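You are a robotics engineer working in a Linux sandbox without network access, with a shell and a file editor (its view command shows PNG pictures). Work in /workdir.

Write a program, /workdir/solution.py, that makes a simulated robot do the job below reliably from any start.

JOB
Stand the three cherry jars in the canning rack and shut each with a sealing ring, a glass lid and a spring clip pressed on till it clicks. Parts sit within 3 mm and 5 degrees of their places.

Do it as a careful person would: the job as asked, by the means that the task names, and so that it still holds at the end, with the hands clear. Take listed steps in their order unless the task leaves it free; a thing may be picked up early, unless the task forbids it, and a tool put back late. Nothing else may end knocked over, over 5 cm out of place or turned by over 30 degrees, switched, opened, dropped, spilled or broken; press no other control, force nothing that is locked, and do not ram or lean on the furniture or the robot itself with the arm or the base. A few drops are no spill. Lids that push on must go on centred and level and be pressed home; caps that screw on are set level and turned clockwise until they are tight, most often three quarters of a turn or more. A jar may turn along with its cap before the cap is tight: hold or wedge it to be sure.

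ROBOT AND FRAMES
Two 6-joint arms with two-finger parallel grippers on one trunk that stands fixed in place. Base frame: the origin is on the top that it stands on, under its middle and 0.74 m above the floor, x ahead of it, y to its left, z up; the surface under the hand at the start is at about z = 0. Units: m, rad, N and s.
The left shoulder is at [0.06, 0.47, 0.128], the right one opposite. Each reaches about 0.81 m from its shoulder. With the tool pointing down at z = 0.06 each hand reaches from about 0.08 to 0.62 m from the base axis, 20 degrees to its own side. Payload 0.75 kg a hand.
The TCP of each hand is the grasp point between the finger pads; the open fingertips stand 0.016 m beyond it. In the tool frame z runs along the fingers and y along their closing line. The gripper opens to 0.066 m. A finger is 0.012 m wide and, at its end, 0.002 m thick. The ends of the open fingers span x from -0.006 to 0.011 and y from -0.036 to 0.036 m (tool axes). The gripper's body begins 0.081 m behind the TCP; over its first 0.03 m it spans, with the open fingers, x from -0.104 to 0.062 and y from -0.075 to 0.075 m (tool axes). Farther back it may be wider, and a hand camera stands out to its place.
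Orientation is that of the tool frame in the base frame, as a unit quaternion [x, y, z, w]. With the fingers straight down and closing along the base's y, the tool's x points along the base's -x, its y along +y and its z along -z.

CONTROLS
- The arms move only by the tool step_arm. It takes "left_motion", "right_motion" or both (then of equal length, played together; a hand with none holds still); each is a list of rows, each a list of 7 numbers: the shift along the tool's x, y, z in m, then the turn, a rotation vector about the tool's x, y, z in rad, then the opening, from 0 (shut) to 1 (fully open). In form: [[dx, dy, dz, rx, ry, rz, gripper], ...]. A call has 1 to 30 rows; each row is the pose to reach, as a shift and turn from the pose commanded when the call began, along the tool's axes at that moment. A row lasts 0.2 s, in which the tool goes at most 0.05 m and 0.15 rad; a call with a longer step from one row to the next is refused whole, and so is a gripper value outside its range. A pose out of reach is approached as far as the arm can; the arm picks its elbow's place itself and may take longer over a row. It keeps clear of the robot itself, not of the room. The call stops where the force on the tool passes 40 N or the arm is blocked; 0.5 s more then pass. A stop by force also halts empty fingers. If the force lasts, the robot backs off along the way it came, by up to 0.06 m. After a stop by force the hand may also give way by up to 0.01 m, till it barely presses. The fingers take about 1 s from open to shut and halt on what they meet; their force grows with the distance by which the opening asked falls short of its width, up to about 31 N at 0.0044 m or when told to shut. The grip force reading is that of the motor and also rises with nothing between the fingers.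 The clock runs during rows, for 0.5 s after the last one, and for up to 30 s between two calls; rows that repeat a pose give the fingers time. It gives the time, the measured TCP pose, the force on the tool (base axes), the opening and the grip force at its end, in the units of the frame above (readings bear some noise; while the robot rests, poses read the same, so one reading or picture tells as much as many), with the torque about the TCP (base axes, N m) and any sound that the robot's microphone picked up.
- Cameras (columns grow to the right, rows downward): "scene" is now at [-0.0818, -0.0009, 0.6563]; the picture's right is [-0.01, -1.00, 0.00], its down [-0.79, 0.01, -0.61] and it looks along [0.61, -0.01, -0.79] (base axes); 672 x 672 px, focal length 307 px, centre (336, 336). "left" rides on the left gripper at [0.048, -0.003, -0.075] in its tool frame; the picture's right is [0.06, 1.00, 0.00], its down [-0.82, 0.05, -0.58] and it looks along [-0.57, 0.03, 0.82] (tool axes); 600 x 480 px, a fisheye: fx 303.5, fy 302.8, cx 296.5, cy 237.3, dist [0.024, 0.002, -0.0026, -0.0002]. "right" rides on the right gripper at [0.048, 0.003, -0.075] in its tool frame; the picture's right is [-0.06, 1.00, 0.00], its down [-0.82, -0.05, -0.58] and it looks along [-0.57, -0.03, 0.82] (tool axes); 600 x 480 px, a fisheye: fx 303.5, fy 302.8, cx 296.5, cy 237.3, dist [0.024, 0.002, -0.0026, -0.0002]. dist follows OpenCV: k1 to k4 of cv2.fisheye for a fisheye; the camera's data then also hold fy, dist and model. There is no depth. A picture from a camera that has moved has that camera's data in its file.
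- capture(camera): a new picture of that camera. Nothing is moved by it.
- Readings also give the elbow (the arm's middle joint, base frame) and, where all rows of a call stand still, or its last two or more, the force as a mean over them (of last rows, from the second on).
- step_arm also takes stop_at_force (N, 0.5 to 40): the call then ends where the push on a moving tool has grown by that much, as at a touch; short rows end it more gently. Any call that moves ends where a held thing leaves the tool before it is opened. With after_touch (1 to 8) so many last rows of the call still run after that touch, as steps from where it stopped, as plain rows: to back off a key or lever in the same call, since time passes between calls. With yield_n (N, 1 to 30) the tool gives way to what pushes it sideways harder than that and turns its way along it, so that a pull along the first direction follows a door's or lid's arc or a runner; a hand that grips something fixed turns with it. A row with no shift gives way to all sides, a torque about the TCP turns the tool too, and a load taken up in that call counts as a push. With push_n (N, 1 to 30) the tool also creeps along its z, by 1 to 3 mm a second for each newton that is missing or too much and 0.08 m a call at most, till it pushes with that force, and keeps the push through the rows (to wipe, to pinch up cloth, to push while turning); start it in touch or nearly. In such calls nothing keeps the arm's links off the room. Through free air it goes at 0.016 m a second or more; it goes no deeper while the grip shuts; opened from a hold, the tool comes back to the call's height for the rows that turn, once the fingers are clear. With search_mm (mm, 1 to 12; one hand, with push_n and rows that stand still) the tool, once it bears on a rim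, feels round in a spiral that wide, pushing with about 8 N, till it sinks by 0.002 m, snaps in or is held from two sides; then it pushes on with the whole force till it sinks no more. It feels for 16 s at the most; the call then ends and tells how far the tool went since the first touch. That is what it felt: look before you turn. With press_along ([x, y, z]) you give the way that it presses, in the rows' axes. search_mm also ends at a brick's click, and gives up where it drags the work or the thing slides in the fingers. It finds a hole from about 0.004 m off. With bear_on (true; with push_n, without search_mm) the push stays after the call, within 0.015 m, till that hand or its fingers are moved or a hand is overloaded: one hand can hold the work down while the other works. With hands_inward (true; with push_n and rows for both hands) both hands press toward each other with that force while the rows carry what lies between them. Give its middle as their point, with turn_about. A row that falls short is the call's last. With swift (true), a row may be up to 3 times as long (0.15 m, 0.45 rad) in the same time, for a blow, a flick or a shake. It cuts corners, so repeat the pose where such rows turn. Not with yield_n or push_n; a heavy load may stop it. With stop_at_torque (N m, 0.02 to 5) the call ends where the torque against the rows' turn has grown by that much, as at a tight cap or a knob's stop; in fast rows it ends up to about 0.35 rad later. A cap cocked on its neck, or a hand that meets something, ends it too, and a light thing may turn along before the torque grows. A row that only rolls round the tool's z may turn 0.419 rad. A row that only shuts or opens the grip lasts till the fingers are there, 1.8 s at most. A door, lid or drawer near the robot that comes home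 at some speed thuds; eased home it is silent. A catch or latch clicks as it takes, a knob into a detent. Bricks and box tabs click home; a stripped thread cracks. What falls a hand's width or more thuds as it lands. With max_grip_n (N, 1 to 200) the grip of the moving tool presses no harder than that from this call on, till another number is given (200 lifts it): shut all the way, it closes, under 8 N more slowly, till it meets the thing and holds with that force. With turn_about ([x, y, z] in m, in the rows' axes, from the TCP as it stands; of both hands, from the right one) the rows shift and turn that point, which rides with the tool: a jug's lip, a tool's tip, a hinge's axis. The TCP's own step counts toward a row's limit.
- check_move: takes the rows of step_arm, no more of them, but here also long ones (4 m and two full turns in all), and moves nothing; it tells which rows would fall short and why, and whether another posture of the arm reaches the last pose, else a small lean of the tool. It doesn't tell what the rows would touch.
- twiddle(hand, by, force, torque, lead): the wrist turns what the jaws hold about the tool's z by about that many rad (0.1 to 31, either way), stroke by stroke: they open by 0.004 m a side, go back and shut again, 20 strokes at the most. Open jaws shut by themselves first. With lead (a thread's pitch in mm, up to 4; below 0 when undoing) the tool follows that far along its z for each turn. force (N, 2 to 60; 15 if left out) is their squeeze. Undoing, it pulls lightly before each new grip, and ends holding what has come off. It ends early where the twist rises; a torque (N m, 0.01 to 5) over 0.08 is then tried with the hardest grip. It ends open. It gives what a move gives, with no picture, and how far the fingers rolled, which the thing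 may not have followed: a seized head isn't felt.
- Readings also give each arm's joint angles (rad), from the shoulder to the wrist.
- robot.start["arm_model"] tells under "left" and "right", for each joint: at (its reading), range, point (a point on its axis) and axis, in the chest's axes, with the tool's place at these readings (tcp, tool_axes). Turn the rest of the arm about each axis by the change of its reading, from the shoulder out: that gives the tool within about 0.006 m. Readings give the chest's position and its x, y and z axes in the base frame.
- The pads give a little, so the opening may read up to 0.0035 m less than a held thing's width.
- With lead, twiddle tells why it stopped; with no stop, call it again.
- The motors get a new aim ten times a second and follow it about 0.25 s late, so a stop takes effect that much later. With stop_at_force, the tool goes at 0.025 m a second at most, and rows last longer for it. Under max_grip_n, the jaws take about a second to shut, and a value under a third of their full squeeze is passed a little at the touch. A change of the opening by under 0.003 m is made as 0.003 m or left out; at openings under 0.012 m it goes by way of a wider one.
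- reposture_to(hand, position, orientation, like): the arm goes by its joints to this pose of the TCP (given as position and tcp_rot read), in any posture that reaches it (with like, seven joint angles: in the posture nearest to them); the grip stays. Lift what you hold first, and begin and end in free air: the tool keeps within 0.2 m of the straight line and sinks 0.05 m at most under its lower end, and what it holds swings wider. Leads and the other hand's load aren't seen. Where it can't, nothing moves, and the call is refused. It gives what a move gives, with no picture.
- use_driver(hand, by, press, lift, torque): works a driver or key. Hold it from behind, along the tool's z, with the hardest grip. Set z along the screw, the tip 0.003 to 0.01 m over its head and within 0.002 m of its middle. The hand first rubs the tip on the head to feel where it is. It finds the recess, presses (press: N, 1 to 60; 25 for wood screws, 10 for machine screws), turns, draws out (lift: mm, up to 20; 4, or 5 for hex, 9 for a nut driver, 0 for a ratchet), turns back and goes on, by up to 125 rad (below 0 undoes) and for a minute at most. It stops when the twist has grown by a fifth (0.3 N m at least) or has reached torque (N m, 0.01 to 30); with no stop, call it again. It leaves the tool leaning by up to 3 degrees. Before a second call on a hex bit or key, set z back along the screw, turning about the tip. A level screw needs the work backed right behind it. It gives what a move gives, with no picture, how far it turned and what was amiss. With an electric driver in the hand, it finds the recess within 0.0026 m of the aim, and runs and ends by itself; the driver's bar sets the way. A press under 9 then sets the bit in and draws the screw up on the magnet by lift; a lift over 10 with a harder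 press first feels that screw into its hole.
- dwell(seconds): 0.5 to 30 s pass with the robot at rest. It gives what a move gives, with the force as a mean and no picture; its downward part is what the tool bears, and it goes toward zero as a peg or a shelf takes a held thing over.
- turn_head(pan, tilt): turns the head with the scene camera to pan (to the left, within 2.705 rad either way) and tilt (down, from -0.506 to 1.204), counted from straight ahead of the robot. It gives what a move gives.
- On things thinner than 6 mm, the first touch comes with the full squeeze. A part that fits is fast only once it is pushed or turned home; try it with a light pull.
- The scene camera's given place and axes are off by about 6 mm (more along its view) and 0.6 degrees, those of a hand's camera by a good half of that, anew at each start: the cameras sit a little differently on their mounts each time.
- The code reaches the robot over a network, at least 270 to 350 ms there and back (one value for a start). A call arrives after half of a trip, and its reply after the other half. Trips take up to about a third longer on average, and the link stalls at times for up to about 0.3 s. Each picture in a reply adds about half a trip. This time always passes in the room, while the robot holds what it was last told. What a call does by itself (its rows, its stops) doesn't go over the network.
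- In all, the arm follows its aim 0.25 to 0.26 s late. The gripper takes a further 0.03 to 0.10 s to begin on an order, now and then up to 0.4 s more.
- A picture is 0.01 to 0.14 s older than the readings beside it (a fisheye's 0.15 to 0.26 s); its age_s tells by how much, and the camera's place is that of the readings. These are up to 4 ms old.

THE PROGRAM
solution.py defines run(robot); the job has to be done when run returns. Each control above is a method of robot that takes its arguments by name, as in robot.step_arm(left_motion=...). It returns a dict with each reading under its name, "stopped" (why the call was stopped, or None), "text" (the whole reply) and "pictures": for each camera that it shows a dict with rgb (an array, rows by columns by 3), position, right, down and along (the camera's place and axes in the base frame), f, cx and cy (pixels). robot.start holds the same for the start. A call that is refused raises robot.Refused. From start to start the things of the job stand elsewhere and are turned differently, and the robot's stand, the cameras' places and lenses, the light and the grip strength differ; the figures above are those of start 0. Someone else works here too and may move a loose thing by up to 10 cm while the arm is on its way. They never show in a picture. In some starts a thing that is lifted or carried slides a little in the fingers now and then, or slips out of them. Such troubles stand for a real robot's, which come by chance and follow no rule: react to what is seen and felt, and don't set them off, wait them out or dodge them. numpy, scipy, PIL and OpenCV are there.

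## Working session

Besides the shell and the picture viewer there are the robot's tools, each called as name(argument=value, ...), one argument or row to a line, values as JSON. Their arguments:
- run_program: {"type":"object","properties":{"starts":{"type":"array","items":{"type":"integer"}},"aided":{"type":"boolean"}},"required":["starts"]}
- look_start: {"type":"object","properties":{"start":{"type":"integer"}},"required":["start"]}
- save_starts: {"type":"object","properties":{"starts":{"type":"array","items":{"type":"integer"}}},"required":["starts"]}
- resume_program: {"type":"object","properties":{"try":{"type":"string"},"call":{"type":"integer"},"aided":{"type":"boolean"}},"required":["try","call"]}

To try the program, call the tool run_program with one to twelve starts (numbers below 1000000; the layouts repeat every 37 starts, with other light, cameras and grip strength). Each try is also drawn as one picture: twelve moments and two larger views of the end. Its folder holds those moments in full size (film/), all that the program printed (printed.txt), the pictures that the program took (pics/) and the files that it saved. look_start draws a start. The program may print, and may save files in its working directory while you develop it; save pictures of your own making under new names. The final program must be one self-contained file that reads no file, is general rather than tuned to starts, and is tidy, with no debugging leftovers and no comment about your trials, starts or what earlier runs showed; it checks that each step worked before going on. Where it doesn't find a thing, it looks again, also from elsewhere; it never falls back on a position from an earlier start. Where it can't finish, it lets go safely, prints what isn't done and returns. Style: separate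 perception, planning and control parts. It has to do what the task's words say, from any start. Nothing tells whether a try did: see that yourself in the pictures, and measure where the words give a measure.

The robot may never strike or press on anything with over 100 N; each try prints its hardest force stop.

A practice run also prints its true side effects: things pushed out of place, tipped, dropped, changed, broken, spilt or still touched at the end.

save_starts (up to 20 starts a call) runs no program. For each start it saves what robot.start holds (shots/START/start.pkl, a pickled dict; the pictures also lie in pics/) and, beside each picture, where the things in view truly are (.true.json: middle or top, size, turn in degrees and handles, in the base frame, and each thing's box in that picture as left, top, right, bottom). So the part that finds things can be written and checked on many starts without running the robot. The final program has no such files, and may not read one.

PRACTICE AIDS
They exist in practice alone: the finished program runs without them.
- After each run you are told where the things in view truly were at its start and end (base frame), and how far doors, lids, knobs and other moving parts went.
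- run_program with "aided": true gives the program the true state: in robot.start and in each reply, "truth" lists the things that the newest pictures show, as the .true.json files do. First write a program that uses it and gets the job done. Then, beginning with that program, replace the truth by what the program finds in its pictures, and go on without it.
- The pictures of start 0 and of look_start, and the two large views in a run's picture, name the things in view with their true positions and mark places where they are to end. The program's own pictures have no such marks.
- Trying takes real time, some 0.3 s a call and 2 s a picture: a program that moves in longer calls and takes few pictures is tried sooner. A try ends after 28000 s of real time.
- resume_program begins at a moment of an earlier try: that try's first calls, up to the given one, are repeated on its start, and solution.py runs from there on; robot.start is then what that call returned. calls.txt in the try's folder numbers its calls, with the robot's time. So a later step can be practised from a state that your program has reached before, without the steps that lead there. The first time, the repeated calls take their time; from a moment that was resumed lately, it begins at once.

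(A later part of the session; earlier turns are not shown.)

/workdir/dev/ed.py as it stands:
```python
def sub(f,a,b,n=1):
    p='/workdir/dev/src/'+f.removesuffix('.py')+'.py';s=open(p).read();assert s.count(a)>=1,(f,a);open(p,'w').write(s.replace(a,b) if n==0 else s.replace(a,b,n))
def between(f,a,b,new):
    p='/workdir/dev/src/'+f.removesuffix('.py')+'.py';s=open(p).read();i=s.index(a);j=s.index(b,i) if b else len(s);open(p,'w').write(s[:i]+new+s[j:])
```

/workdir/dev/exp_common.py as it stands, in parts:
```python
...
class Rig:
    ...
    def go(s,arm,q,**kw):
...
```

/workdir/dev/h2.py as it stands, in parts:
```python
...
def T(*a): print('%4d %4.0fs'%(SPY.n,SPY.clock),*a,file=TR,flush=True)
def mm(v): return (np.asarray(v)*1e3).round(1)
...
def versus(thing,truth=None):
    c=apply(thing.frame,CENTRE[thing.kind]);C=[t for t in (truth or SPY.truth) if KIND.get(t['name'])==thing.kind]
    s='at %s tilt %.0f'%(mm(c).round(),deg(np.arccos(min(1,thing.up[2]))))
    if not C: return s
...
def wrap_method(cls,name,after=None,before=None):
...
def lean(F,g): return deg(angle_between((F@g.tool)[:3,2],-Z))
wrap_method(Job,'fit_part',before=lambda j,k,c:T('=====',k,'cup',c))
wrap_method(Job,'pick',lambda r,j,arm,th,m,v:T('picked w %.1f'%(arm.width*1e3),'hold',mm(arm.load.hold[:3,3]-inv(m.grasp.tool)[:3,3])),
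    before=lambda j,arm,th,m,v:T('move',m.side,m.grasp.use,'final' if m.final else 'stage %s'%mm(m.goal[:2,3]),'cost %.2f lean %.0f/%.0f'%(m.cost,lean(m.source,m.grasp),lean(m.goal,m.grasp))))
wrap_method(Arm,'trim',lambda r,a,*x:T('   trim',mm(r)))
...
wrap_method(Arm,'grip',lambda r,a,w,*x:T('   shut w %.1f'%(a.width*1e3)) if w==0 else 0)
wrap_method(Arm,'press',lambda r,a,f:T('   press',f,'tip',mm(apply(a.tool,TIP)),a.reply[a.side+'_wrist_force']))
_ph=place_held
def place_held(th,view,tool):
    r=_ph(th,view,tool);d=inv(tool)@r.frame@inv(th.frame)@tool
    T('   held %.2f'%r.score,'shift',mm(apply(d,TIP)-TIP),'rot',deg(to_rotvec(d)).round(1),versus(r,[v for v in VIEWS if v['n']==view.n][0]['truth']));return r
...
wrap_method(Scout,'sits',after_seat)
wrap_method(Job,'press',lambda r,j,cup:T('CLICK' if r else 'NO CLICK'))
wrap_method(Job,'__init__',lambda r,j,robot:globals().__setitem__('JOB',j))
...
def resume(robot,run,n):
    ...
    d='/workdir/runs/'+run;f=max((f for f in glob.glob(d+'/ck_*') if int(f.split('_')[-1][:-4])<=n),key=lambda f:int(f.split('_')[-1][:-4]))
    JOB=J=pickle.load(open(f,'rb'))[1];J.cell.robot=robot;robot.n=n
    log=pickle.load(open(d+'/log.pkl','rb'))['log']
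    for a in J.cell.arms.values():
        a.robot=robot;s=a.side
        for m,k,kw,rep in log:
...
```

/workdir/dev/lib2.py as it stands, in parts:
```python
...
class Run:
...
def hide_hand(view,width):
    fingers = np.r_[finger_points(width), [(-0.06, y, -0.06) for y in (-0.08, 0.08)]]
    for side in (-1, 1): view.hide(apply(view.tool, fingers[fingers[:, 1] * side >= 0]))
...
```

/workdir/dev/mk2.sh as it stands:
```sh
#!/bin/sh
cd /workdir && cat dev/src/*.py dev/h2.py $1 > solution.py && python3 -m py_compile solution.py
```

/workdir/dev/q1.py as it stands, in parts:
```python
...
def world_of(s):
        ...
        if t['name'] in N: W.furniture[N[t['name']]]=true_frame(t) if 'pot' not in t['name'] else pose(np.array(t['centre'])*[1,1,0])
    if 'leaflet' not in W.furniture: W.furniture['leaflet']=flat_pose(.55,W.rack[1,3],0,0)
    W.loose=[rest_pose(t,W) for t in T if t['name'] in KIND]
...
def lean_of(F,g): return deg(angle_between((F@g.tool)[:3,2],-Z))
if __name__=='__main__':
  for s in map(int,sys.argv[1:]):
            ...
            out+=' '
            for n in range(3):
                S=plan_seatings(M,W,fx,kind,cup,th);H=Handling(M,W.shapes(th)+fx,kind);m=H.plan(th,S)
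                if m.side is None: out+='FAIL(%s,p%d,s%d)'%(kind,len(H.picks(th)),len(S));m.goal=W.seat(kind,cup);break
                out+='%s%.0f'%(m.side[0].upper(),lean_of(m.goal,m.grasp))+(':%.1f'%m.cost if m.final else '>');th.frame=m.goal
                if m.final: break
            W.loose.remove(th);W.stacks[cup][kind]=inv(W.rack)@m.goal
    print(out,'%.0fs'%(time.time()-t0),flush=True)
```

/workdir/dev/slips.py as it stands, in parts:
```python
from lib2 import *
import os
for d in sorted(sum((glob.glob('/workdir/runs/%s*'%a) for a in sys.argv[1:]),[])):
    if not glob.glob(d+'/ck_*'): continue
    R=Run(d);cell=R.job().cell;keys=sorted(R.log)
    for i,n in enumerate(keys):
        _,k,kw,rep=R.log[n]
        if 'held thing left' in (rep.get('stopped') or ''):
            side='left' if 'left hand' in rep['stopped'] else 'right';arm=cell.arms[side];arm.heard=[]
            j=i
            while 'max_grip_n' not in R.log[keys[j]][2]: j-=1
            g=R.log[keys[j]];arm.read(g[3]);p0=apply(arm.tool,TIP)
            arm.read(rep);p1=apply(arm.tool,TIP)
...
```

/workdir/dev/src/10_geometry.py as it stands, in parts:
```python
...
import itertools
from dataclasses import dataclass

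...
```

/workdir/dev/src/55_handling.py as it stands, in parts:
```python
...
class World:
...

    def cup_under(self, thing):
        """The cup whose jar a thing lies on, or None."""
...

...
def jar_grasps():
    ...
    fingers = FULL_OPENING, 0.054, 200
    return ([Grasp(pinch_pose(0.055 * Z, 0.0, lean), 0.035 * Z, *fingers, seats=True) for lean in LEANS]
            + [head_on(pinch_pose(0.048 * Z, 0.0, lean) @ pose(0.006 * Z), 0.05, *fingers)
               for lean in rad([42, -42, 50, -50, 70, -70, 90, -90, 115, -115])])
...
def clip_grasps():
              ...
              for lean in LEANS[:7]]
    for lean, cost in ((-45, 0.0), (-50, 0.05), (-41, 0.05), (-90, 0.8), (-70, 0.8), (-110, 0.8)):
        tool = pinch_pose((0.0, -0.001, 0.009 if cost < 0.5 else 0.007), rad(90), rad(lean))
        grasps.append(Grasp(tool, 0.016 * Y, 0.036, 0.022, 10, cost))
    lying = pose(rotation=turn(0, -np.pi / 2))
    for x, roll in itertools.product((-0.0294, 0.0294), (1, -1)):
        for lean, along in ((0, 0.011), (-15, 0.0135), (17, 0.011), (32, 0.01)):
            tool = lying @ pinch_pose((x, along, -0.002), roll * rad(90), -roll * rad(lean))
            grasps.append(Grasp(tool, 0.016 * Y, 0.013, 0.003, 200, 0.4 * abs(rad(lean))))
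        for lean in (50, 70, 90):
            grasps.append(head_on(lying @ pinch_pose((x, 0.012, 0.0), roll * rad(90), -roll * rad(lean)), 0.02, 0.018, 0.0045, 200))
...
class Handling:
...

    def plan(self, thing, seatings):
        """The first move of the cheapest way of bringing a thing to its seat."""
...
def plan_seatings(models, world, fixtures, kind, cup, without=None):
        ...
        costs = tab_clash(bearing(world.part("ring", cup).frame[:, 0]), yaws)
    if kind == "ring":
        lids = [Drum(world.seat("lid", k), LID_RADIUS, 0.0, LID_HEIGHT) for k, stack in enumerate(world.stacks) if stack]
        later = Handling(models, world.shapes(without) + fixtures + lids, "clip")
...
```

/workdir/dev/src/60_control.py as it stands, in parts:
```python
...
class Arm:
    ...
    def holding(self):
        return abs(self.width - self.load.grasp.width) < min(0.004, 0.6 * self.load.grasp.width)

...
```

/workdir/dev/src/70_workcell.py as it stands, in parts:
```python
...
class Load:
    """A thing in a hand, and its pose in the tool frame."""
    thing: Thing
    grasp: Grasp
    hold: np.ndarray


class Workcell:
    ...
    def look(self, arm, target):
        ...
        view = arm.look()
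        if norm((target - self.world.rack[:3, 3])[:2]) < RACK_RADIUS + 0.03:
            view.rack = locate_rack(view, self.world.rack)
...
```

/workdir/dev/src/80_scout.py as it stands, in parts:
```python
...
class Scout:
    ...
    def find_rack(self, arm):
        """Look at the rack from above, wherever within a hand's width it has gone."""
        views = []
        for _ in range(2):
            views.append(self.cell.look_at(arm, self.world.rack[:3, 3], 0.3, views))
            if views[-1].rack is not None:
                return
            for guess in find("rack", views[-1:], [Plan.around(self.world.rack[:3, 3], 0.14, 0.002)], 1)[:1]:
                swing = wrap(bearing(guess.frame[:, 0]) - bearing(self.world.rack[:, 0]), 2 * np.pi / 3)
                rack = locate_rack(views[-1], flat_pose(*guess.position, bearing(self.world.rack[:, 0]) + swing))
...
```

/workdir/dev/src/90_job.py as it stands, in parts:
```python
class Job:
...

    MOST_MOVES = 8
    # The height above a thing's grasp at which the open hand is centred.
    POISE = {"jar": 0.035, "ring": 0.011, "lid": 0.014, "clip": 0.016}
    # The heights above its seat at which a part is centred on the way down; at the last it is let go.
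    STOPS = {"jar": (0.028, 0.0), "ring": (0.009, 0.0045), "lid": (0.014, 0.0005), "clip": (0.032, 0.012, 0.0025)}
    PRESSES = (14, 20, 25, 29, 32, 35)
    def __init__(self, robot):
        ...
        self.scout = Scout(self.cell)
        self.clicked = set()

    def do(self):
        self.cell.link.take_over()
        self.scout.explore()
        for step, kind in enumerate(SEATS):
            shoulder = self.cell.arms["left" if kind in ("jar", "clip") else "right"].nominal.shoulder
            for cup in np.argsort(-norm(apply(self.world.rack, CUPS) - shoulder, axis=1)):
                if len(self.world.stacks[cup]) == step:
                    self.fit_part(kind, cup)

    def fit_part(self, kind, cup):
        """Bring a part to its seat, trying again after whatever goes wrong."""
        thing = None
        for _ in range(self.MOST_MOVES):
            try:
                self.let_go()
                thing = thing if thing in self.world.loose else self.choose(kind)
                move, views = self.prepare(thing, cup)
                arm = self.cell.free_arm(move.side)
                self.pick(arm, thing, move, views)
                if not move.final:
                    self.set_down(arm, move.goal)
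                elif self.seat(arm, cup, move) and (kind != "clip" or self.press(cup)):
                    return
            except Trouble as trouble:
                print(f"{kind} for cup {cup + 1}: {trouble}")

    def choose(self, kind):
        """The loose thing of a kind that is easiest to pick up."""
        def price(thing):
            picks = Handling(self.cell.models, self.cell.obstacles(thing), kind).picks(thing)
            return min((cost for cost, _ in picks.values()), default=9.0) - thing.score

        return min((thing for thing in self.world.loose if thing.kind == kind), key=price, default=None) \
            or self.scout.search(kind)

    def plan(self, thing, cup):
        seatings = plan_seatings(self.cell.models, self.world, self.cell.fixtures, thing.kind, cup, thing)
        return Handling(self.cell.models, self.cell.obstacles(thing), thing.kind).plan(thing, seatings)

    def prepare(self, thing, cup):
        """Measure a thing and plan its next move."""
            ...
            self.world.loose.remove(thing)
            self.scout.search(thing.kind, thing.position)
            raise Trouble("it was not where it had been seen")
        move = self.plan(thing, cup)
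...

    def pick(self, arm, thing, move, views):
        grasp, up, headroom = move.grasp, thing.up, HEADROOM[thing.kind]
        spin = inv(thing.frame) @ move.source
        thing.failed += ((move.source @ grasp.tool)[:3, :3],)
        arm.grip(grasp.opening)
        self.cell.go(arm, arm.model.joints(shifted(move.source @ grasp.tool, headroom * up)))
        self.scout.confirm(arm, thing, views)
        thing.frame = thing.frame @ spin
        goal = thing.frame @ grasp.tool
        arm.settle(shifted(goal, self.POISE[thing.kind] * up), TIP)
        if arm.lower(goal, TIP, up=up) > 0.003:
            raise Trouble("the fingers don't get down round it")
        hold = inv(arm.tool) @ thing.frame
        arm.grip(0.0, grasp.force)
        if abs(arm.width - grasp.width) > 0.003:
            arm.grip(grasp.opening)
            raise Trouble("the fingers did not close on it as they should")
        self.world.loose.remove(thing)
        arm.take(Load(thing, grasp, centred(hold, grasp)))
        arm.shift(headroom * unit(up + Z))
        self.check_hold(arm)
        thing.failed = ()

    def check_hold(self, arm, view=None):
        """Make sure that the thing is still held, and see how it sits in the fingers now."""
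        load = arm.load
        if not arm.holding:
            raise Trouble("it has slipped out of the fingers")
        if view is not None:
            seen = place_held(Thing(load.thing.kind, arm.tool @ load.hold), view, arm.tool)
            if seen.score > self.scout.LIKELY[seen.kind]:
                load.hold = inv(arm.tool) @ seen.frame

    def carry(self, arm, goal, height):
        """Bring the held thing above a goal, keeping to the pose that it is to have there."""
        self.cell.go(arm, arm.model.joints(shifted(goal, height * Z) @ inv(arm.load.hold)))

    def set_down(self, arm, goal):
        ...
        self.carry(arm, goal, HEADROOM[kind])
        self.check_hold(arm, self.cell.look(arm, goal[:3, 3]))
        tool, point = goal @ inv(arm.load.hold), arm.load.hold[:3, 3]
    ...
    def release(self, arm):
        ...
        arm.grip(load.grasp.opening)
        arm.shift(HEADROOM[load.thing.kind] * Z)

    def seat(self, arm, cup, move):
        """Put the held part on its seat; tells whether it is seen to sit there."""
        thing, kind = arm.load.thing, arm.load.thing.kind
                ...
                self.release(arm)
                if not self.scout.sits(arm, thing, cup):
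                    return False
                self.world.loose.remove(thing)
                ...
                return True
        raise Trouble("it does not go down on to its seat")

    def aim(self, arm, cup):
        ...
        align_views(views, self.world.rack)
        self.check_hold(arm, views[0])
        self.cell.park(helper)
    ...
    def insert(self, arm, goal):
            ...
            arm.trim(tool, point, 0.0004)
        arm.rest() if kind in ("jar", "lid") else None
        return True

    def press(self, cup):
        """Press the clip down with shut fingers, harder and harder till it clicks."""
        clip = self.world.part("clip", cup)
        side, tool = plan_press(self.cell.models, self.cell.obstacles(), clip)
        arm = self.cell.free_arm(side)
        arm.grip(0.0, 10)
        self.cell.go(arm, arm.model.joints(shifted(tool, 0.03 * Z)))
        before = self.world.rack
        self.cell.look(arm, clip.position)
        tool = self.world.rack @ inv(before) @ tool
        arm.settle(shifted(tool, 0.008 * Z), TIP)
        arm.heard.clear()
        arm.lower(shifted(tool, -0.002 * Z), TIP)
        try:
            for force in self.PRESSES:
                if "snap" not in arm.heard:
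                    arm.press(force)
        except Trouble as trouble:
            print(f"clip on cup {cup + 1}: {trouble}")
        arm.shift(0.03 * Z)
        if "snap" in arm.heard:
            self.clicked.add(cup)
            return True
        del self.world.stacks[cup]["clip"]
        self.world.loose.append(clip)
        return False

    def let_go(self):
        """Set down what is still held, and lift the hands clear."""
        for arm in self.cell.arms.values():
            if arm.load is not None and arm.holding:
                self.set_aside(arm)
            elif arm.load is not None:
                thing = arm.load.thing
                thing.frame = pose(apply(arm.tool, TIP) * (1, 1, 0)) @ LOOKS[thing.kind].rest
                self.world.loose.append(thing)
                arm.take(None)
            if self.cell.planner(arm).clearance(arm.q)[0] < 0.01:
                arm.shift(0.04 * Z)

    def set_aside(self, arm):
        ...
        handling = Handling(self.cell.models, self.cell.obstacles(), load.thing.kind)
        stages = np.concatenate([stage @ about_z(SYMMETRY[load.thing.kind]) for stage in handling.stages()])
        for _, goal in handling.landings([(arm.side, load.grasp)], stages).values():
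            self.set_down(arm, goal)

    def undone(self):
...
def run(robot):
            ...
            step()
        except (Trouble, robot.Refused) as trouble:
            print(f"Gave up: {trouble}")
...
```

```bash
cd /workdir && python3 - <<'EOF'
exec(open('dev/ed.py').read())
sub('55_handling','''    for lean, cost in ((-45, 0.0), (-50, 0.05), (-41, 0.05), (-90, 0.8), (-70, 0.8), (-110, 0.8)):
        tool = pinch_pose((0.0, -0.001, 0.009 if cost < 0.5 else 0.007), rad(90), rad(lean))
''','''    for lean, cost in ((-45, 0.0), (-50, 0.05), (-41, 0.05), (-58, 0.3)):
        tool = pinch_pose((0.0, -0.001, 0.009), rad(90), rad(lean))
''')
sub('55_handling','0.055 * Z, 0.0, lean), 0.035 * Z','0.055 * Z, 0.0, lean), 0.035 * Z')
sub('55_handling','pose(0.006 * Z), 0.05, *fingers','pose(0.006 * Z), 0.054, *fingers')
sub('60_control','''        return abs(self.width - self.load.grasp.width) < min(0.004, 0.6 * self.load.grasp.width)''',
'''        return abs(self.width - self.load.width) < min(0.004, 0.6 * self.load.width)''')
sub('70_workcell','''    """A thing in a hand, and its pose in the tool frame."""
    thing: Thing
    grasp: Grasp
    hold: np.ndarray
''','''    """A thing in a hand, its pose in the tool frame, and the opening at which it was gripped."""
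    thing: Thing
    grasp: Grasp
    hold: np.ndarray
    width: float
''')
between('90_job','    # The height above a thing','    # The heights above','')
between('90_job','    def pick(self','    def carry','''    def pick(self, arm, thing, move, views):
        grasp, spin = move.grasp, inv(thing.frame) @ move.source
        planned, entry = move.source @ grasp.tool, move.source[:3, :3] @ grasp.entry
        thing.failed += (planned[:3, :3],)
        arm.grip(grasp.opening)
        self.cell.go(arm, arm.model.joints(shifted(planned, entry + APPROACH * Z)))
        self.scout.confirm(arm, thing, views)
        thing.frame = thing.frame @ spin
        goal, up = thing.frame @ grasp.tool, unit(entry)
        arm.settle(shifted(goal, entry), TIP)
        if arm.lower(goal, TIP, up=up) > 0.003:
            arm.shift(entry)
            raise Trouble("the fingers don't get down round it")
        hold = inv(arm.tool) @ thing.frame
        arm.grip(0.0, grasp.force)
        if abs(arm.width - grasp.width) > min(0.003, 0.6 * grasp.width):
            arm.grip(grasp.opening)
            arm.shift(entry)
            raise Trouble("the fingers did not close on it as they should")
        self.world.loose.remove(thing)
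        arm.take(Load(thing, grasp, centred(hold, grasp), arm.width))
        arm.shift(self.LIFT * unit(up + Z))
        self.check_hold(arm)
        thing.failed = ()

    def check_hold(self, arm, views=()):
        """Make sure that the thing is still held, and see how it sits in the fingers now."""
        load = arm.load
        if not arm.holding:
            raise Trouble("it has slipped out of the fingers")
        if views:
            seen = place_held(Thing(load.thing.kind, arm.tool @ load.hold), views, arm.tool)
            if seen.score > self.scout.LIKELY[seen.kind]:
                load.hold = inv(arm.tool) @ seen.frame

''')
sub('90_job','''    MOST_MOVES = 8
''','''    MOST_MOVES = 10
    LIFT = 0.025
''')
sub('90_job','self.check_hold(arm, self.cell.look(arm, goal[:3, 3]))','self.check_hold(arm, [self.cell.look(arm, goal[:3, 3])])')
sub('90_job','''        arm.shift(HEADROOM[load.thing.kind] * Z)
''','''        closing = arm.tool[:3, 1]
        arm.shift(HEADROOM[load.thing.kind] * unit(Z - closing[2] * closing))
''')
between('90_job','        views = []\n        if kind == "clip"','        if kind == "ring":\n            jar','''        views = []
        if kind != "ring":
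            held = apply(arm.tool @ arm.load.hold, HULLS[kind].mean(0))
            views.append(self.cell.look_at(helper, held - 0.01 * Z, 0.19, slant=0.85, along=arm.tool[:3, 1]))
            arm.hide(views[0], [np.sign((views[0].eye - held) @ arm.tool[:3, 1])])
        views.append(self.cell.look(arm, seat))
''')
sub('90_job','self.check_hold(arm, views[0])','self.check_hold(arm, views)')
sub('90_job','''        arm.rest() if kind in ("jar", "lid") else None
''','''        elif kind != "clip":
            arm.rest()
''')
sub('90_job','"jar": (0.028, 0.0)','"jar": (0.026, 0.0)')
between('60_control','        fingers = np.r_[finger_points',None,'''        self.hide(view, (-1, 1))
        view.clear[view.clear.shape[0] * 5 // 6:] = 0.0
        return view

    def hide(self, view, signs):
        """Leave out of a view what the fingers on these sides of the tool cover."""
        fingers = np.r_[finger_points(self.width), [(-0.06, y, -0.06) for y in (-0.08, 0.08)]]
        for sign in signs:
            view.hide(apply(self.tool, fingers[fingers[:, 1] * sign >= 0]))
''')
between('90_job','    def press(self, cup):','    def let_go','''    def press(self, cup):
        """Press the clip down with shut fingers, harder and harder till it clicks."""
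        clip, heard = self.world.part("clip", cup), self.cell.link.heard
        side, tool = plan_press(self.cell.models, self.cell.obstacles(), clip)
        arm = self.cell.free_arm(side)
        arm.grip(0.0, 10)
        self.cell.go(arm, arm.model.joints(shifted(tool, 0.03 * Z)))
        before = self.world.rack
        self.cell.look(arm, clip.position)
        tool = self.world.rack @ inv(before) @ tool
        heard.clear()
        try:
            arm.settle(shifted(tool, 0.008 * Z), TIP)
            arm.lower(shifted(tool, -0.002 * Z), TIP)
            for force in self.PRESSES:
                if "snap" not in heard:
                    arm.press(force)
        except Trouble as trouble:
            print(f"clip on cup {cup + 1}: {trouble}")
        arm.shift(0.03 * Z)
        if "snap" in heard:
            self.clicked.add(cup)
        else:
            self.recheck(arm, cup)

    def recheck(self, arm, cup):
        """Look whether the top part in a cup still sits as it should; if not, it counts as loose."""
        stack = self.world.stacks[cup]
        kind = list(stack)[-1]
        thing = self.world.part(kind, cup)
        del stack[kind]
        self.world.loose.append(thing)
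        self.accept(arm, thing, cup)

    def accept(self, arm, thing, cup):
        """Count a part as being in its place if it is seen to sit there."""
        if self.scout.sits(arm, thing, cup):
            self.world.loose.remove(thing)
            self.world.stacks[cup][thing.kind] = inv(self.world.rack) @ thing.frame

''')
between('90_job','    def do(self):','    def plan(self','''    def do(self):
        self.cell.link.take_over()
        self.scout.explore()
        tries = Counter()
        while True:
            kind, cup = next((step for step in self.open_steps() if tries[step] < self.MOST_TRIES), (None, None))
            if kind is None:
                return
            tries[kind, cup] += 1
            try:
                self.let_go()
                self.advance(kind, cup)
            except Trouble as trouble:
                print(f"{kind} for cup {cup + 1}: {trouble}")

    def open_steps(self):
        """The parts (kind, cup) that can be worked on next: jars, rings, lids, then clips, the far ones first."""
        for height, kind in enumerate(SEATS):
            shoulder = self.cell.arms["left" if kind in ("jar", "clip") else "right"].nominal.shoulder
            for cup in np.argsort(-norm(apply(self.world.rack, CUPS) - shoulder, axis=1)):
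                parts = len(self.world.stacks[cup])
                if parts == height or (kind == "clip" and parts > height and cup not in self.clicked):
                    yield kind, cup

    def advance(self, kind, cup):
        """Bring a part one move nearer to being fast in its place."""
        if kind in self.world.stacks[cup]:
            self.press(cup)
            return
        if self.current not in self.world.loose or self.current.kind != kind:
            self.current = self.choose(kind)
        move, views = self.prepare(self.current, cup)
        arm = self.cell.free_arm(move.side)
        self.pick(arm, self.current, move, views)
        if move.final:
            self.seat(arm, cup, move)
        else:
            self.set_down(arm, move.goal)

    def choose(self, kind):
        """The loose thing of a kind to go on with: one that is on the rack, else the easiest to pick up."""
        def price(thing):
            picks = Handling(self.cell.models, self.cell.obstacles(thing), kind).picks(thing)
            return min(least(picks), 9.0) - thing.score - 5 * self.world.on_rack(thing.position)

        return min((thing for thing in self.world.loose if thing.kind == kind), key=price, default=None) \\
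            or self.scout.search(kind)

''')
sub('90_job','MOST_MOVES = 10','MOST_TRIES = 12')
sub('90_job','''        self.clicked = set()
''','''        self.current = None
        self.clicked = set()
''')
sub('90_job','''            self.scout.search(thing.kind, thing.position)
''','''            self.current = self.scout.search(thing.kind, thing.position)
''')
between('90_job','''                if not self.scout.sits(arm, thing, cup):
                    return False''','        raise Trouble("it does not go down','''                self.accept(arm, thing, cup)
                return
''')
sub('90_job','"""Put the held part on its seat; tells whether it is seen to sit there."""','"""Put the held part on its seat."""')
sub('10_geometry','from dataclasses import','from collections import Counter\nfrom dataclasses import')
sub('55_handling','''    def cup_under(self''','''    def on_rack(self, point):
        return norm((point - self.rack[:3, 3])[:2]) < RACK_RADIUS + 0.03

    def cup_under(self''')
sub('70_workcell','if norm((target - self.world.rack[:3, 3])[:2]) < RACK_RADIUS + 0.03:','if self.world.on_rack(target):')
sub('90_job','''        stages = np.concatenate([stage @ about_z(SYMMETRY[load.thing.kind]) for stage in handling.stages()])
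        for _, goal in handling.landings([(arm.side, load.grasp)], stages).values():
            self.set_down(arm, goal)
''','''        for rest in RESTS[load.thing.kind][::-1 if load.thing.kind == "clip" else 1]:
            stages = handling.stages(rest)
            away = norm(stages[:, :2, 3] - arm.tool[:2, 3], axis=1)
            for _, goal in handling.landings([(arm.side, load.grasp)], *handling.releases(stages, away, rest.tilts)).values():
                self.set_down(arm, goal)
                return
''')
sub('90_job','except (Trouble, robot.Refused) as trouble','except Trouble as trouble')
s=open('dev/h2.py').read()
s=s.replace("thing.up[2]","np.abs(thing.frame[2,:3]).max()").replace("m.grasp.use,","'g%d'%GRASPS[th.kind].index(m.grasp),")
s=s.replace("wrap_method(Job,'fit_part',before=lambda j,k,c:T('=====',k,'cup',c))","wrap_method(Job,'advance',before=lambda j,k,c:T('=====',k,'cup',c))")
s=s.replace("wrap_method(Job,'fit_part',","wrap_method(Job,'advance',")
s=s.replace(",a.reply[a.side+'_wrist_force']))",",SPY.log[-1][3][a.side+'_wrist_force']))")
s=s.replace("def place_held(th,view,tool):\n    r=_ph(th,view,tool)","def place_held(th,views,tool):\n    view=views[0];r=_ph(th,views,tool)")
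s=s.replace("T('CLICK' if r else 'NO CLICK')","T('CLICK' if cup in j.clicked else 'NO CLICK')")
s=s.replace("J.cell.robot=robot;","J.cell.link.robot=robot;").replace("a.robot=robot;s=a.side","s=a.side")
s+='''
def carried(path,p,start,goal):
    if p.bare<len(p.points):
        tools=p.model.tool(path);low=(tools[:,2,:3]@p.points[p.bare:].T).min(1)+tools[:,2,3]
        T('   carry len %.0f'%(norm(np.diff(tools[:,:3,3],axis=0),axis=1).sum()*1e3),'z',mm(low[np.linspace(0,len(low)-1,7).astype(int)]).round().astype(int))
wrap_method(Planner,'route',carried)
'''
open('dev/h2.py','w').write(s)
s=open('dev/q1.py').read()
s=s.replace("for n in range(3):","for n in range(4):").replace("out+='%s%.0f'%(m.side[0].upper(),lean_of(m.goal,m.grasp))+(':%.1f'%m.cost if m.final else '>');th.frame=m.goal",
"""out+='%s%.0f'%(m.side[0].upper(),lean_of(m.goal,m.grasp))+(':%.1f'%m.cost if m.final else '>')
                if ROUTES: out+=carry(M,W,fx,th,m)
                th.frame=m.goal""")
s=s.replace("if __name__=='__main__':","""import os
ROUTES=os.environ.get('ROUTES');PATHS=[]
def carry(M,W,fx,th,m):
    g=m.grasp;P=Planner(M[m.side],W.shapes(th)+fx,g.width,apply(inv(g.tool),HULLS[th.kind]));up=unit(m.source[:3,:3]@g.entry)
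    a=M[m.side].joints(shifted(m.source@g.tool,.025*unit(up+Z)));b=M[m.side].joints(shifted(m.goal@g.tool,HEADROOM[th.kind]*Z))
    calls=[];f=P._ways;P._ways=lambda *x:(calls.append(1) or w for w in f(*x));t=time.time()
    try: path=P.route(a,b)
    except Trouble: return '[NOWAY]'
    tools=P.model.tool(path);low=(tools[:,2,:3]@P.points[P.bare:].T).min(1)+tools[:,2,3];PATHS.append((th.kind,tools@inv(g.tool),low))
    return '[%d%s %.0fs]'%(low.max()*1e3,'*'*min(2,len(calls)),time.time()-t)
if __name__=='__main__':""")
open('dev/q1.py','w').write(s)
EOF
head -20 dev/lib.py; cd dev; ROUTES=1 python3 q1.py 0 1 2
```

```text
import sys,pickle,glob,json
sys.path.insert(0,'/workdir/dev')
exec(''.join(open(f).read() for f in sorted(glob.glob('/workdir/dev/src/*.py'))))
from mont import mont
np.set_printoptions(precision=4,suppress=True,linewidth=200)
deg=np.degrees
def load(run):
    d=pickle.load(open(glob.glob(f'/workdir/runs/{run}*/log.pkl')[0],'rb'))
    for v in d['views']:
        w=View.__new__(View); vars(w).update(v['view']); w.rgb=w.rgb.astype(np.float32); v['view']=w
    return d
def bgr(v): return np.ascontiguousarray(np.clip(v.rgb,0,255).astype(np.uint8)[...,::-1])
def crop(v,p,half=100,s=2,draw=None,gain=1):
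    c=v.project(np.array(p)); M=np.array([[s,0,-s*(c[0]-half)],[0,s,-s*(c[1]-half)]])
    im=cv2.warpAffine(np.clip(bgr(v)*float(gain),0,255).astype(np.uint8),M,(int(2*half*s),int(2*half*s)),flags=cv2.INTER_CUBIC)
    for pts,col in (draw or []):
        px=v.project(pts).reshape(-1,2)@M[:,:2].T+M[:,2]
        for x in px:
            if np.all(np.abs(x)<5000): cv2.circle(im,tuple(np.rint(x*8).astype(int).tolist()),6,col,-1,cv2.LINE_AA,3)
    return im
 0 | L12:0.0[58 1s] L12:0.0[75 1s] L0:0.0[62 1s] | R31:0.4[117 1s] R22:0.4[116 1s] R0:0.2[118 1s] | R31:0.3[120 3s] R31:0.2[132 2s] R12:0.0[120 2s] | L50>[36 1s]L12:0.3[121 2s] L0>[35 1s]L45>[41** 0s]L12:0.3[130 2s] L0>[37 2s]L45>[41** 0s]L0:0.1[135 2s] 52s
 1 | L0:0.0[64 1s] L0:0.0[63 1s] L0:0.0[61 1s] | R31:0.4[118 1s] R22:0.4[117 1s] R0:0.2[118 1s] | R31:0.3[124 2s] R31:0.2[120 3s] R12:0.0[120 2s] | L0>[62 1s]L45>[71** 0s]L0:0.1[131 2s] L0>[36 1s]L45>[71** 0s]L0:0.1[121 2s] FAIL(clip,p0,s9) 46s
 2 | L0:0.0[74 1s] L0:0.0[71 1s] L0:0.0[61 1s] | R31:0.5[117 2s] R31:0.5[117 1s] R12:0.2[117 1s] | L0:0.0[120 2s] R39:0.3[118 1s] R22:0.1[120 1s] | L45>[36 1s]L0:0.1[131 2s] L0>[71 1s]L45>[43** 0s]L0:0.1[118 2s] L0>[66 1s]L45>[43** 0s]L0:0.1[124 2s] 46s
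```

```bash
cd /workdir/dev; (python3 q1.py $(seq 3 19) > /tmp/qa.txt &  python3 q1.py $(seq 20 36) > /tmp/qb.txt; wait); cat /tmp/qa.txt /tmp/qb.txt | awk -F'|' '{print $1 "|" $5}'; grep -c FAIL /tmp/qa.txt /tmp/qb.txt; cat /tmp/qa.txt /tmp/qb.txt | awk -F'|' '{print $2 $3 $4}' | grep -E ">|FAIL"
```

```text
 3 | L0>L45>L12:0.2 L45>L12:0.2 L0>L45>L0:0.1 36s
 4 | L0>L45>L0:0.1 L0>L45>L0:0.1 L45>L0:0.1 38s
 5 | L0>L45>R0:0.1 L0>L45>R12:0.2 L0>L45>R0:0.1 33s
 6 | L0>L45>L22:0.3 L0>L45>R0:0.1 L45>L0:0.1 33s
 7 | L0>L45>L22:0.5 L0>L45>R0:0.1 L50>L0:0.1 28s
 8 | L0>L45>R22:0.4 L0>L45>R0:0.1 L0>L45>L12:0.2 32s
 9 | L50>R0:0.1 L45>R0:0.1 L0>L45>L12:0.2 26s
10 | L0>L45>R0:0.1 R45>R0:0.1 L45>R0:0.1 22s
11 | L0>L45>R0:0.1 L0>L45>R0:0.1 L50>R0:0.1 27s
12 | L45>L0:0.1 L17>L45>L0:0.1 L15>L45>L0:0.1 30s
13 | L0>L45>L22:0.5 L0>L45>R0:0.1 L0>L45>L0:0.1 34s
14 | L45>L12:0.3 L45>L12:0.2 L0>L45>L0:0.1 26s
15 | L0>L45>L0:0.1 L0>L45>L0:0.1 L0>L45>L0:0.1 31s
16 | L0>L45>R0:0.1 L50>R0:0.1 L17>L45>R0:0.1 30s
17 | L0>L45>L31:0.5 L0>L45>R0:0.1 L0>L45>L0:0.1 35s
18 | L0>L45>L0:0.1 L0>L45>L0:0.1 L0>L45>L0:0.1 37s
19 | L0>L45>R0:0.1 L0>L45>R12:0.2 L50>R0:0.1 29s
20 | L45>R0:0.1 L0>L45>L12:0.2 L0>L45>L12:0.2 31s
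21 | L0>L45>L0:0.1 L0>L45>L0:0.1 L17>L45>L0:0.1 39s
22 | L45>R0:0.1 L45>R0:0.1 L0>L45>R12:0.2 24s
23 | L0>R45>R12:0.2 L0>L45>L22:0.3 L0>L45>L12:0.3 38s
24 | L0>L45>L12:0.2 L45>L0:0.1 L45>L0:0.1 26s
25 | L0>L45>L12:0.3 L0>L45>L0:0.1 L0>L45>L0:0.1 34s
26 | L0>L45>L12:0.2 L45>L12:0.2 L0>L45>L0:0.1 31s
27 | L50>R0:0.1 L50>L0:0.1 L45>L0:0.1 26s
28 | L0>L45>L0:0.1 L0>L45>L0:0.1 FAIL(clip,p0,s7) 31s
29 | R50>R0:0.1 L45>R22:0.3 L0>L45>R0:0.1 25s
30 | L0>L45>L12:0.2 L0>L45>L12:0.2 L45>L0:0.1 30s
31 | L0>L45>R22:0.4 L0>L45>R0:0.1 L50>L0:0.1 30s
32 | L45>L22:0.3 L50>L22:0.3 R0>R45>R12:0.2 24s
33 | L0>L45>L0:0.1 L0>L45>L0:0.1 L17>L45>L0:0.1 36s
34 | L45>L12:0.3 L0>L45>L12:0.2 L0>L45>L0:0.1 31s
35 | L0>L45>L12:0.2 L45>L12:0.2 L0>L45>L0:0.1 34s
36 | L0>L45>L0:0.1 L50>L0:0.1 L0>L45>L0:0.1 30s
/tmp/qa.txt:0
/tmp/qb.txt:1
```

```bash
cd /workdir/dev; cat > /tmp/f.py <<'EOF'
import sys;sys.path.insert(0,'/workdir/dev');sys.argv=sys.argv[:1]
from q1 import *
ims=[]
for s in (1,28):
    st=pickle.load(open(f'/workdir/shots/{s}/start.pkl','rb'));M={k:ArmModel(st,k) for k in SIDES};fx=robot_fixtures([m.nominal.shoulder for m in M.values()])
    W=world_of(s);W.loose=[t for t in W.loose if t.kind=='clip']
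    for th in W.loose:
        H=Handling(M,[x for x in World.shapes(type('w',(World,),{})() if 0 else W,th)]+fx,'clip')
        if H.picks(th): continue
        print(s,th.position,th.frame[2,:3],W.furniture['pot'][:3,3])
        for i,g in enumerate(GRASPS['clip']):
          for sp in H.spins:
            F=th.frame@sp;e=F[:3,:3]@g.entry
            if unit(e)[2]<.5: continue
            P=H.planners['left',g.opening];q=M['left'].joints(F@g.tool)
            if P.allowed(q):
                pts=apply(F@g.tool,P.points);d=[(np.min(x.distance(pts)-P.room),type(x).__name__) for x in H.obstacles];print('  g',i,'gap',round(P.clearance(q)[0]*1e3,1),min(d))
        S=900;im=np.full((450,450,3),255,np.uint8);pl=Plan.around(th.position,.25,1/S)
        for z,c in ((.004,220),(.02,170),(.06,110),(.14,60)):
            d=np.min([x.distance(pl.points(z)) for x in H.obstacles],0)[:450,:450];im[d<0]=c
        for p in polyline(apply(th.frame,CLIP_LINE),.001)[:,0]: cv2.circle(im,tuple(np.rint((p[:2]-pl.low)*S).astype(int).tolist()),1,(0,0,255))
        ims.append(im)
mont(ims,2,'/workdir/v/a.png')
EOF
python3 /tmp/f.py
```

```text
1 [0.4835 0.4899 0.007 ] [0. 1. 0.] [0.64 0.56 0.  ]
  g 11 gap -60.0 (np.float64(-0.05999999999999999), 'Drum')
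  g 12 gap -37.5 (np.float64(-0.037546174377718476), 'Drum')
  g 13 gap -89.4 (np.float64(-0.08943040463850219), 'Drum')
  g 14 gap -90.4 (np.float64(-0.09039837062999473), 'Drum')
  g 35 gap -51.8 (np.float64(-0.05182411351096355), 'Drum')
  g 36 gap -32.5 (np.float64(-0.03249920299821931), 'Drum')
  g 37 gap -56.2 (np.float64(-0.0562072499996975), 'Drum')
  g 38 gap -60.3 (np.float64(-0.06029893226893728), 'Drum')
28 [0.4695 0.5053 0.007 ] [0. 1. 0.] [0.64 0.56 0.  ]
  g 23 gap -47.8 (np.float64(-0.04780034108677849), 'Drum')
  g 24 gap -66.7 (np.float64(-0.0666825962072212), 'Drum')
  g 25 gap -15.7 (np.float64(-0.01567595142762882), 'Drum')
  g 47 gap -60.0 (np.float64(-0.05999999999999999), 'Drum')
  g 48 gap -87.5 (np.float64(-0.08750089052589718), 'Drum')
  g 49 gap -27.5 (np.float64(-0.02753578192077428), 'Drum')
```

View /workdir/v/a.png

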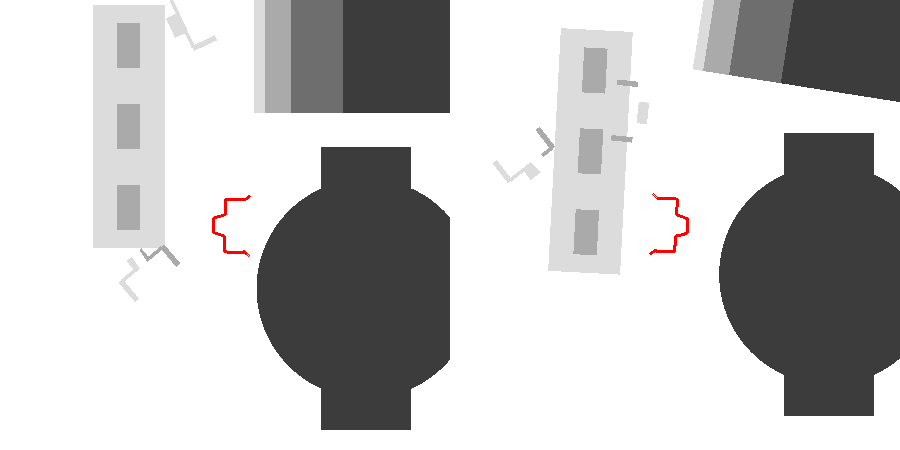

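```bash
cd /workdir && python3 - <<'EOF'
exec(open('dev/ed.py').read())
between('55_handling','    for lean, cost in ((-45, 0.0)','    lying = pose(rotation','''    for roll, lean, cost in ((1, 45, 0.0), (1, 50, 0.05), (1, 41, 0.05), (1, 58, 0.3), (-1, 50, 0.1), (-1, 57, 0.3)):
        tool = pinch_pose((0.0, -0.001, 0.009), roll * rad(90), -roll * rad(lean))
        grasps.append(Grasp(tool, 0.016 * Y, 0.036, 0.022, 10, cost))
''')
sub('55_handling','(17, 0.011), (32, 0.01))','(17, 0.011), (30, 0.01), (40, 0.009))')
sub('55_handling','for lean in (50, 70, 90):','for lean in (52, 70, 90):')
sub('55_handling','grasps.append(Grasp(tool, 0.016 * Y, 0.013, 0.003, 200, 0.4 * abs(rad(lean))))','grasps.append(Grasp(tool, 0.016 * Y, 0.013 + 0.004 * (lean > 20), 0.003 + 0.0015 * (lean > 20), 200,\n                                0.4 * abs(rad(lean))))')
EOF
cat > /tmp/pots.py <<'EOF'
import sys;sys.path.insert(0,'/workdir/dev')
import glob,pickle,json,re
P={}
for p in glob.glob('/workdir/runs/02[45]_start*'):
    w=pickle.load(open(p+'/world.pkl','rb'));s=int(p.split('start')[1])
    T=w['truth'];T=T.values() if isinstance(T,dict) else T
    for t in T:
        if 'pot' in t['name']: P[s%37]=(t['centre'][:2],t['yaw'])
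print(P)
EOF
python3 /tmp/pots.py; python3 /tmp/g.py | grep -A100 "^clip" | awk '$6<3 || $NF>0' | head -30; grep -h gauge runs/03[12]*/trace.txt | cut -c1-230 | head -20
```

```text
{8: ([0.632, 0.416], -89.0), 5: ([0.628, 0.36], -90.0), 1: ([0.638, 0.545], -93.0), 36: ([0.578, 0.56], -90.0), 18: ([0.628, 0.56], -90.0), 28: ([0.628, 0.56], -90.0), 7: ([0.628, 0.46], -90.0), 11: ([0.628, 0.36], -90.0), 23: ([0.628, 0.36], -90.0), 33: ([0.578, 0.51], -90.0), 25: ([0.578, 0.51], -90.0), 3: ([0.628, 0.46], -90.0), 24: ([0.628, 0.46], -90.0)}
clip 65
  93  184s gauge [ 0.9  0.7 -0. ] {'rack': array([380.,  44.]), 'ring board': array([ 396., -249.]), 'clip board': array([388., 346.]), 'pot': array([631., 509.]), 'leaflet': array([561.,  33.])}
  95  192s gauge [ 1.7  1.6 -0. ] {'rack': array([ 314., -119.]), 'ring board': array([ 326., -393.]), 'clip board': array([409., 233.]), 'pot': array([630., 366.]), 'leaflet': array([ 546., -127.])}
  94  198s gauge [-0.8  3.5 -0. ] {'rack': array([342., 118.]), 'ring board': array([ 310., -181.]), 'clip board': array([364., 426.]), 'pot': array([626., 568.]), 'leaflet': array([524., 116.])}
  94  200s gauge [ 1.7 -1.2 -0. ] {'rack': array([330.,  78.]), 'ring board': array([ 321., -196.]), 'clip board': array([381., 380.]), 'pot': array([652., 546.]), 'leaflet': array([533., 148.])}
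  98  219s gauge [-3.4 -2.8 -0. ] {'rack': array([337.,  94.]), 'ring board': array([ 320., -196.]), 'clip board': array([402., 391.]), 'pot': array([628., 559.]), 'leaflet': array([545.,  -1.])}
  96  215s gauge [-5.1 -0.9 -0. ] {'rack': array([311.,  10.]), 'ring board': array([ 402., -314.]), 'clip board': array([381., 292.]), 'pot': array([628., 462.]), 'leaflet': array([564.,  32.])}
  94  194s gauge [ 1.5  1.2 -0. ] {'rack': array([262.,  36.]), 'ring board': array([ 276., -243.]), 'clip board': array([365., 374.]), 'pot': array([586., 512.]), 'leaflet': array([506.,  28.])}
  97  204s gauge [-1.  -1.4 -0. ] {'rack': array([357.,  11.]), 'ring board': array([ 382., -295.]), 'clip board': array([388., 294.]), 'pot': array([632., 457.]), 'leaflet': array([542., -89.])}
  95  208s gauge [-0.5  4.5 -0. ] {'rack': array([370., -10.]), 'ring board': array([ 324., -291.]), 'clip board': array([370., 316.]), 'pot': array([625., 467.]), 'leaflet': array([549., -21.])}
  93  191s gauge [ 0.7 -3.4 -0. ] {'rack': array([407., -42.]), 'ring board': array([ 358., -365.]), 'clip board': array([378., 253.]), 'pot': array([639., 410.]), 'leaflet': array([563., -74.])}
  96  205s gauge [-0.3  2.5 -0. ] {'rack': array([319., -80.]), 'ring board': array([ 303., -370.]), 'clip board': array([386., 198.]), 'pot': array([628., 367.]), 'leaflet': array([ 565., -118.])}
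 116  254s gauge [ 6.   3.7 -0. ] {'rack': array([ 355., -104.]), 'ring board': array([ 367., -443.]), 'clip board': array([385., 212.]), 'pot': array([635., 363.]), 'leaflet': array([ 566., -175.])}
  94  214s gauge [-0.9  2.  -0. ] {'rack': array([307., 104.]), 'ring board': array([ 326., -191.]), 'clip board': array([369., 406.]), 'pot': array([630., 567.]), 'leaflet': array([502., 167.])}
  93  188s gauge [ 3.9  1.7 -0. ] {'rack': array([392., -96.]), 'ring board': array([ 327., -393.]), 'clip board': array([424., 211.]), 'pot': array([635., 364.]), 'leaflet': array([ 570., -104.])}
  91  196s gauge [-2.9  1.8 -0. ] {'rack': array([392.,  -0.]), 'ring board': array([ 321., -295.]), 'clip board': array([408., 288.]), 'pot': array([624., 466.])}
```

```bash
cd /workdir/dev && python3 - <<'EOF'
s=open('q1.py').read()
s=s.replace("    if 'leaflet' not in W.furniture","    POT={8:(.632,.416),5:(.628,.36),1:(.638,.545),36:(.578,.56),18:(.628,.56),28:(.628,.56),7:(.628,.46),11:(.628,.36),23:(.628,.36),33:(.578,.51),25:(.578,.51),3:(.628,.46),24:(.628,.46),0:(.628,.51)}\n    if s in POT: W.furniture['pot']=pose((*POT[s],0))\n    if 'leaflet' not in W.furniture")
open('q1.py','w').write(s)
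EOF
(python3 q1.py 1 36 18 25 5 7 > /tmp/qa.txt &  python3 -m cProfile -o /tmp/prof q1.py 28 33 0 3 > /tmp/qb.txt; wait); cat /tmp/qa.txt /tmp/qb.txt | awk -F'|' '{print $1 "|" $5}'; python3 -c "
import pstats;pstats.Stats('/tmp/prof').sort_stats('cumtime').print_stats(16)" | tail -22 | cut -c1-120
```

```text
 1 | L0>L45>L0:0.1 L0>L45>L0:0.1 FAIL(clip,p0,s9) 30s
36 | L50>L0:0.1 L0>L45>L0:0.1 L0>L45>L0:0.1 34s
18 | L0>L45>L0:0.1 L57>L0:0.1 L0>L45>L0:0.1 41s
25 | L0>L45>L12:0.3 L0>L45>L0:0.1 L17>L45>L0:0.1 44s
 5 | L0>L45>R0:0.1 L0>L45>R12:0.2 L0>L45>R0:0.1 38s
 7 | L0>L45>R22:0.4 L0>L45>R0:0.1 L50>L0:0.1 34s
28 | L57>L0:0.1 L0>L45>L0:0.1 FAIL(clip,p0,s7) 38s
33 | L0>L45>L0:0.1 L0>L45>L0:0.1 L17>L45>L0:0.1 56s
 0 | L50>L12:0.3 L57>L12:0.2 L0>L45>L0:0.1 45s
 3 | L0>L45>L12:0.2 L45>L12:0.2 L0>L45>L0:0.1 51s
   Ordered by: cumulative time
   List reduced from 2607 to 16 due to restriction <16>

   ncalls  tottime  percall  cumtime  percall filename:lineno(function)
    544/1    0.096    0.000  190.850  190.850 {built-in method builtins.exec}
        1    0.008    0.008  190.850  190.850 q1.py:1(<module>)
   107043    4.156    0.000  185.657    0.002 <string>:1085(landing)
    50743   17.384    0.000  159.007    0.003 <string>:970(clearance)
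     4699    1.691    0.000  145.726    0.031 <string>:1364(picks)
       66    0.036    0.001  138.390    2.097 <string>:1417(plan)
  2672083   26.181    0.000   59.059    0.000 <string>:851(distance)
  3309264   48.991    0.000   48.991    0.000 <string>:864(distance)
      382    0.078    0.000   43.385    0.114 <string>:1377(landings)
       66    0.005    0.000   37.446    0.567 <string>:1450(plan_seatings)
 12818683   33.527    0.000   33.527    0.000 {method 'reduce' of 'numpy.ufunc' objects}
       66    0.001    0.000   28.175    0.427 <string>:1386(seatings)
   125138    0.703    0.000   15.662    0.000 <string>:206(joints)
  2734652    1.132    0.000   14.519    0.000 {method 'max' of 'numpy.ndarray' objects}
51280/49734    0.045    0.000   13.888    0.000 {built-in method builtins.min}
```

```bash
cd /workdir/dev; cat > /tmp/f.py <<'EOF'
import sys;sys.path.insert(0,'/workdir/dev');sys.argv=sys.argv[:1]
from q1 import *
for s in (1,28):
    st=pickle.load(open(f'/workdir/shots/{s}/start.pkl','rb'));M={k:ArmModel(st,k) for k in SIDES};fx=robot_fixtures([m.nominal.shoulder for m in M.values()])
    W=world_of(s);W.loose=[t for t in W.loose if t.kind=='clip']
    print(M['left'].nominal.low,M['left'].nominal.high)
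    for th in W.loose:
        H=Handling(M,W.shapes(th)+fx,'clip')
        if H.picks(th): continue
        for i,g in enumerate(GRASPS['clip']):
          for sp in H.spins:
            F=th.frame@sp;e=F[:3,:3]@g.entry
            if unit(e)[2]<.5: continue
            P=H.planners['left',g.opening];q=M['left'].joints(F@g.tool)
            if np.isfinite(q).all() and P.clearance(q)[0]>-.02:print(s,'  g',i,'gap',round(P.clearance(q)[0]*1e3,1),P.allowed(q),q.round(2))
EOF
python3 /tmp/f.py
```

```text
[-3.0543 -1.8151  0.0349 -3.0543 -1.8326 -3.0543] [3.0543 1.2217 3.1067 3.0543 2.1991 3.0543]
1   g 7 gap -14.8 False [ 0.06  0.16  2.43 -2.99  0.23  3.03]
1   g 8 gap -9.5 False [ 0.06  0.15  2.37 -2.75  0.08  2.79]
1   g 9 gap -13.6 False [ 0.07  0.17  2.47 -3.04  0.36  3.07]
1   g 10 gap -4.5 False [ 0.06  0.15  2.26 -0.13  0.17  0.17]
1   g 11 gap -2.1 False [ 0.06  0.15  2.39 -2.83  0.1  -0.27]
1   g 12 gap 3.2 False [ 0.06  0.15  2.3  -0.19  0.12 -2.91]
1   g 52 gap -18.7 False [-0.02  0.42  1.7  -0.    1.02  3.1 ]
1   g 53 gap -0.6 False [-0.03  0.29  1.95  0.02  0.64  3.08]
[-3.0543 -1.8151  0.0349 -3.0543 -1.8326 -3.0543] [3.0543 1.2217 3.1067 3.0543 2.1991 3.0543]
28   g 13 gap 0.8 False [ 0.01  0.32  1.86 -0.    0.96  3.1 ]
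28   g 14 gap -19.0 False [ 0.02  0.48  1.62 -0.01  1.3   3.11]
28   g 15 gap 5.2 False [0.01 0.18 2.13 0.03 0.54 3.07]
28   g 16 gap 4.0 False [-0.    0.12  2.31  0.15  0.19  2.95]
28   g 17 gap -7.3 False [-0.01  0.12  2.43  2.81  0.12  0.28]
28   g 29 gap 3.8 False [-0.    0.13  2.29  0.13  0.2  -0.17]
28   g 30 gap -1.9 False [-0.01  0.12  2.42  2.75  0.1  -2.8 ]
28   g 31 gap -4.3 False [-0.01  0.16  2.55  3.03  0.48 -3.08]
28   g 39 gap -15.7 False [ 0.16  0.33  1.85  0.    0.96 -3.03]
28   g 41 gap 5.2 False [ 0.18  0.19  2.12 -0.07  0.54 -2.96]
28   g 42 gap 4.0 False [ 0.2   0.13  2.3  -0.37  0.21 -2.65]
28   g 43 gap 3.1 False [ 0.22  0.13  2.42 -2.34  0.15 -0.67]
28   g 55 gap -6.4 False [ 0.2   0.13  2.28 -0.34  0.22  0.46]
28   g 56 gap -7.9 False [ 0.21  0.13  2.4  -2.24  0.13  2.36]
28   g 57 gap -13.3 False [ 0.24  0.17  2.54 -2.82  0.48  2.97]
```

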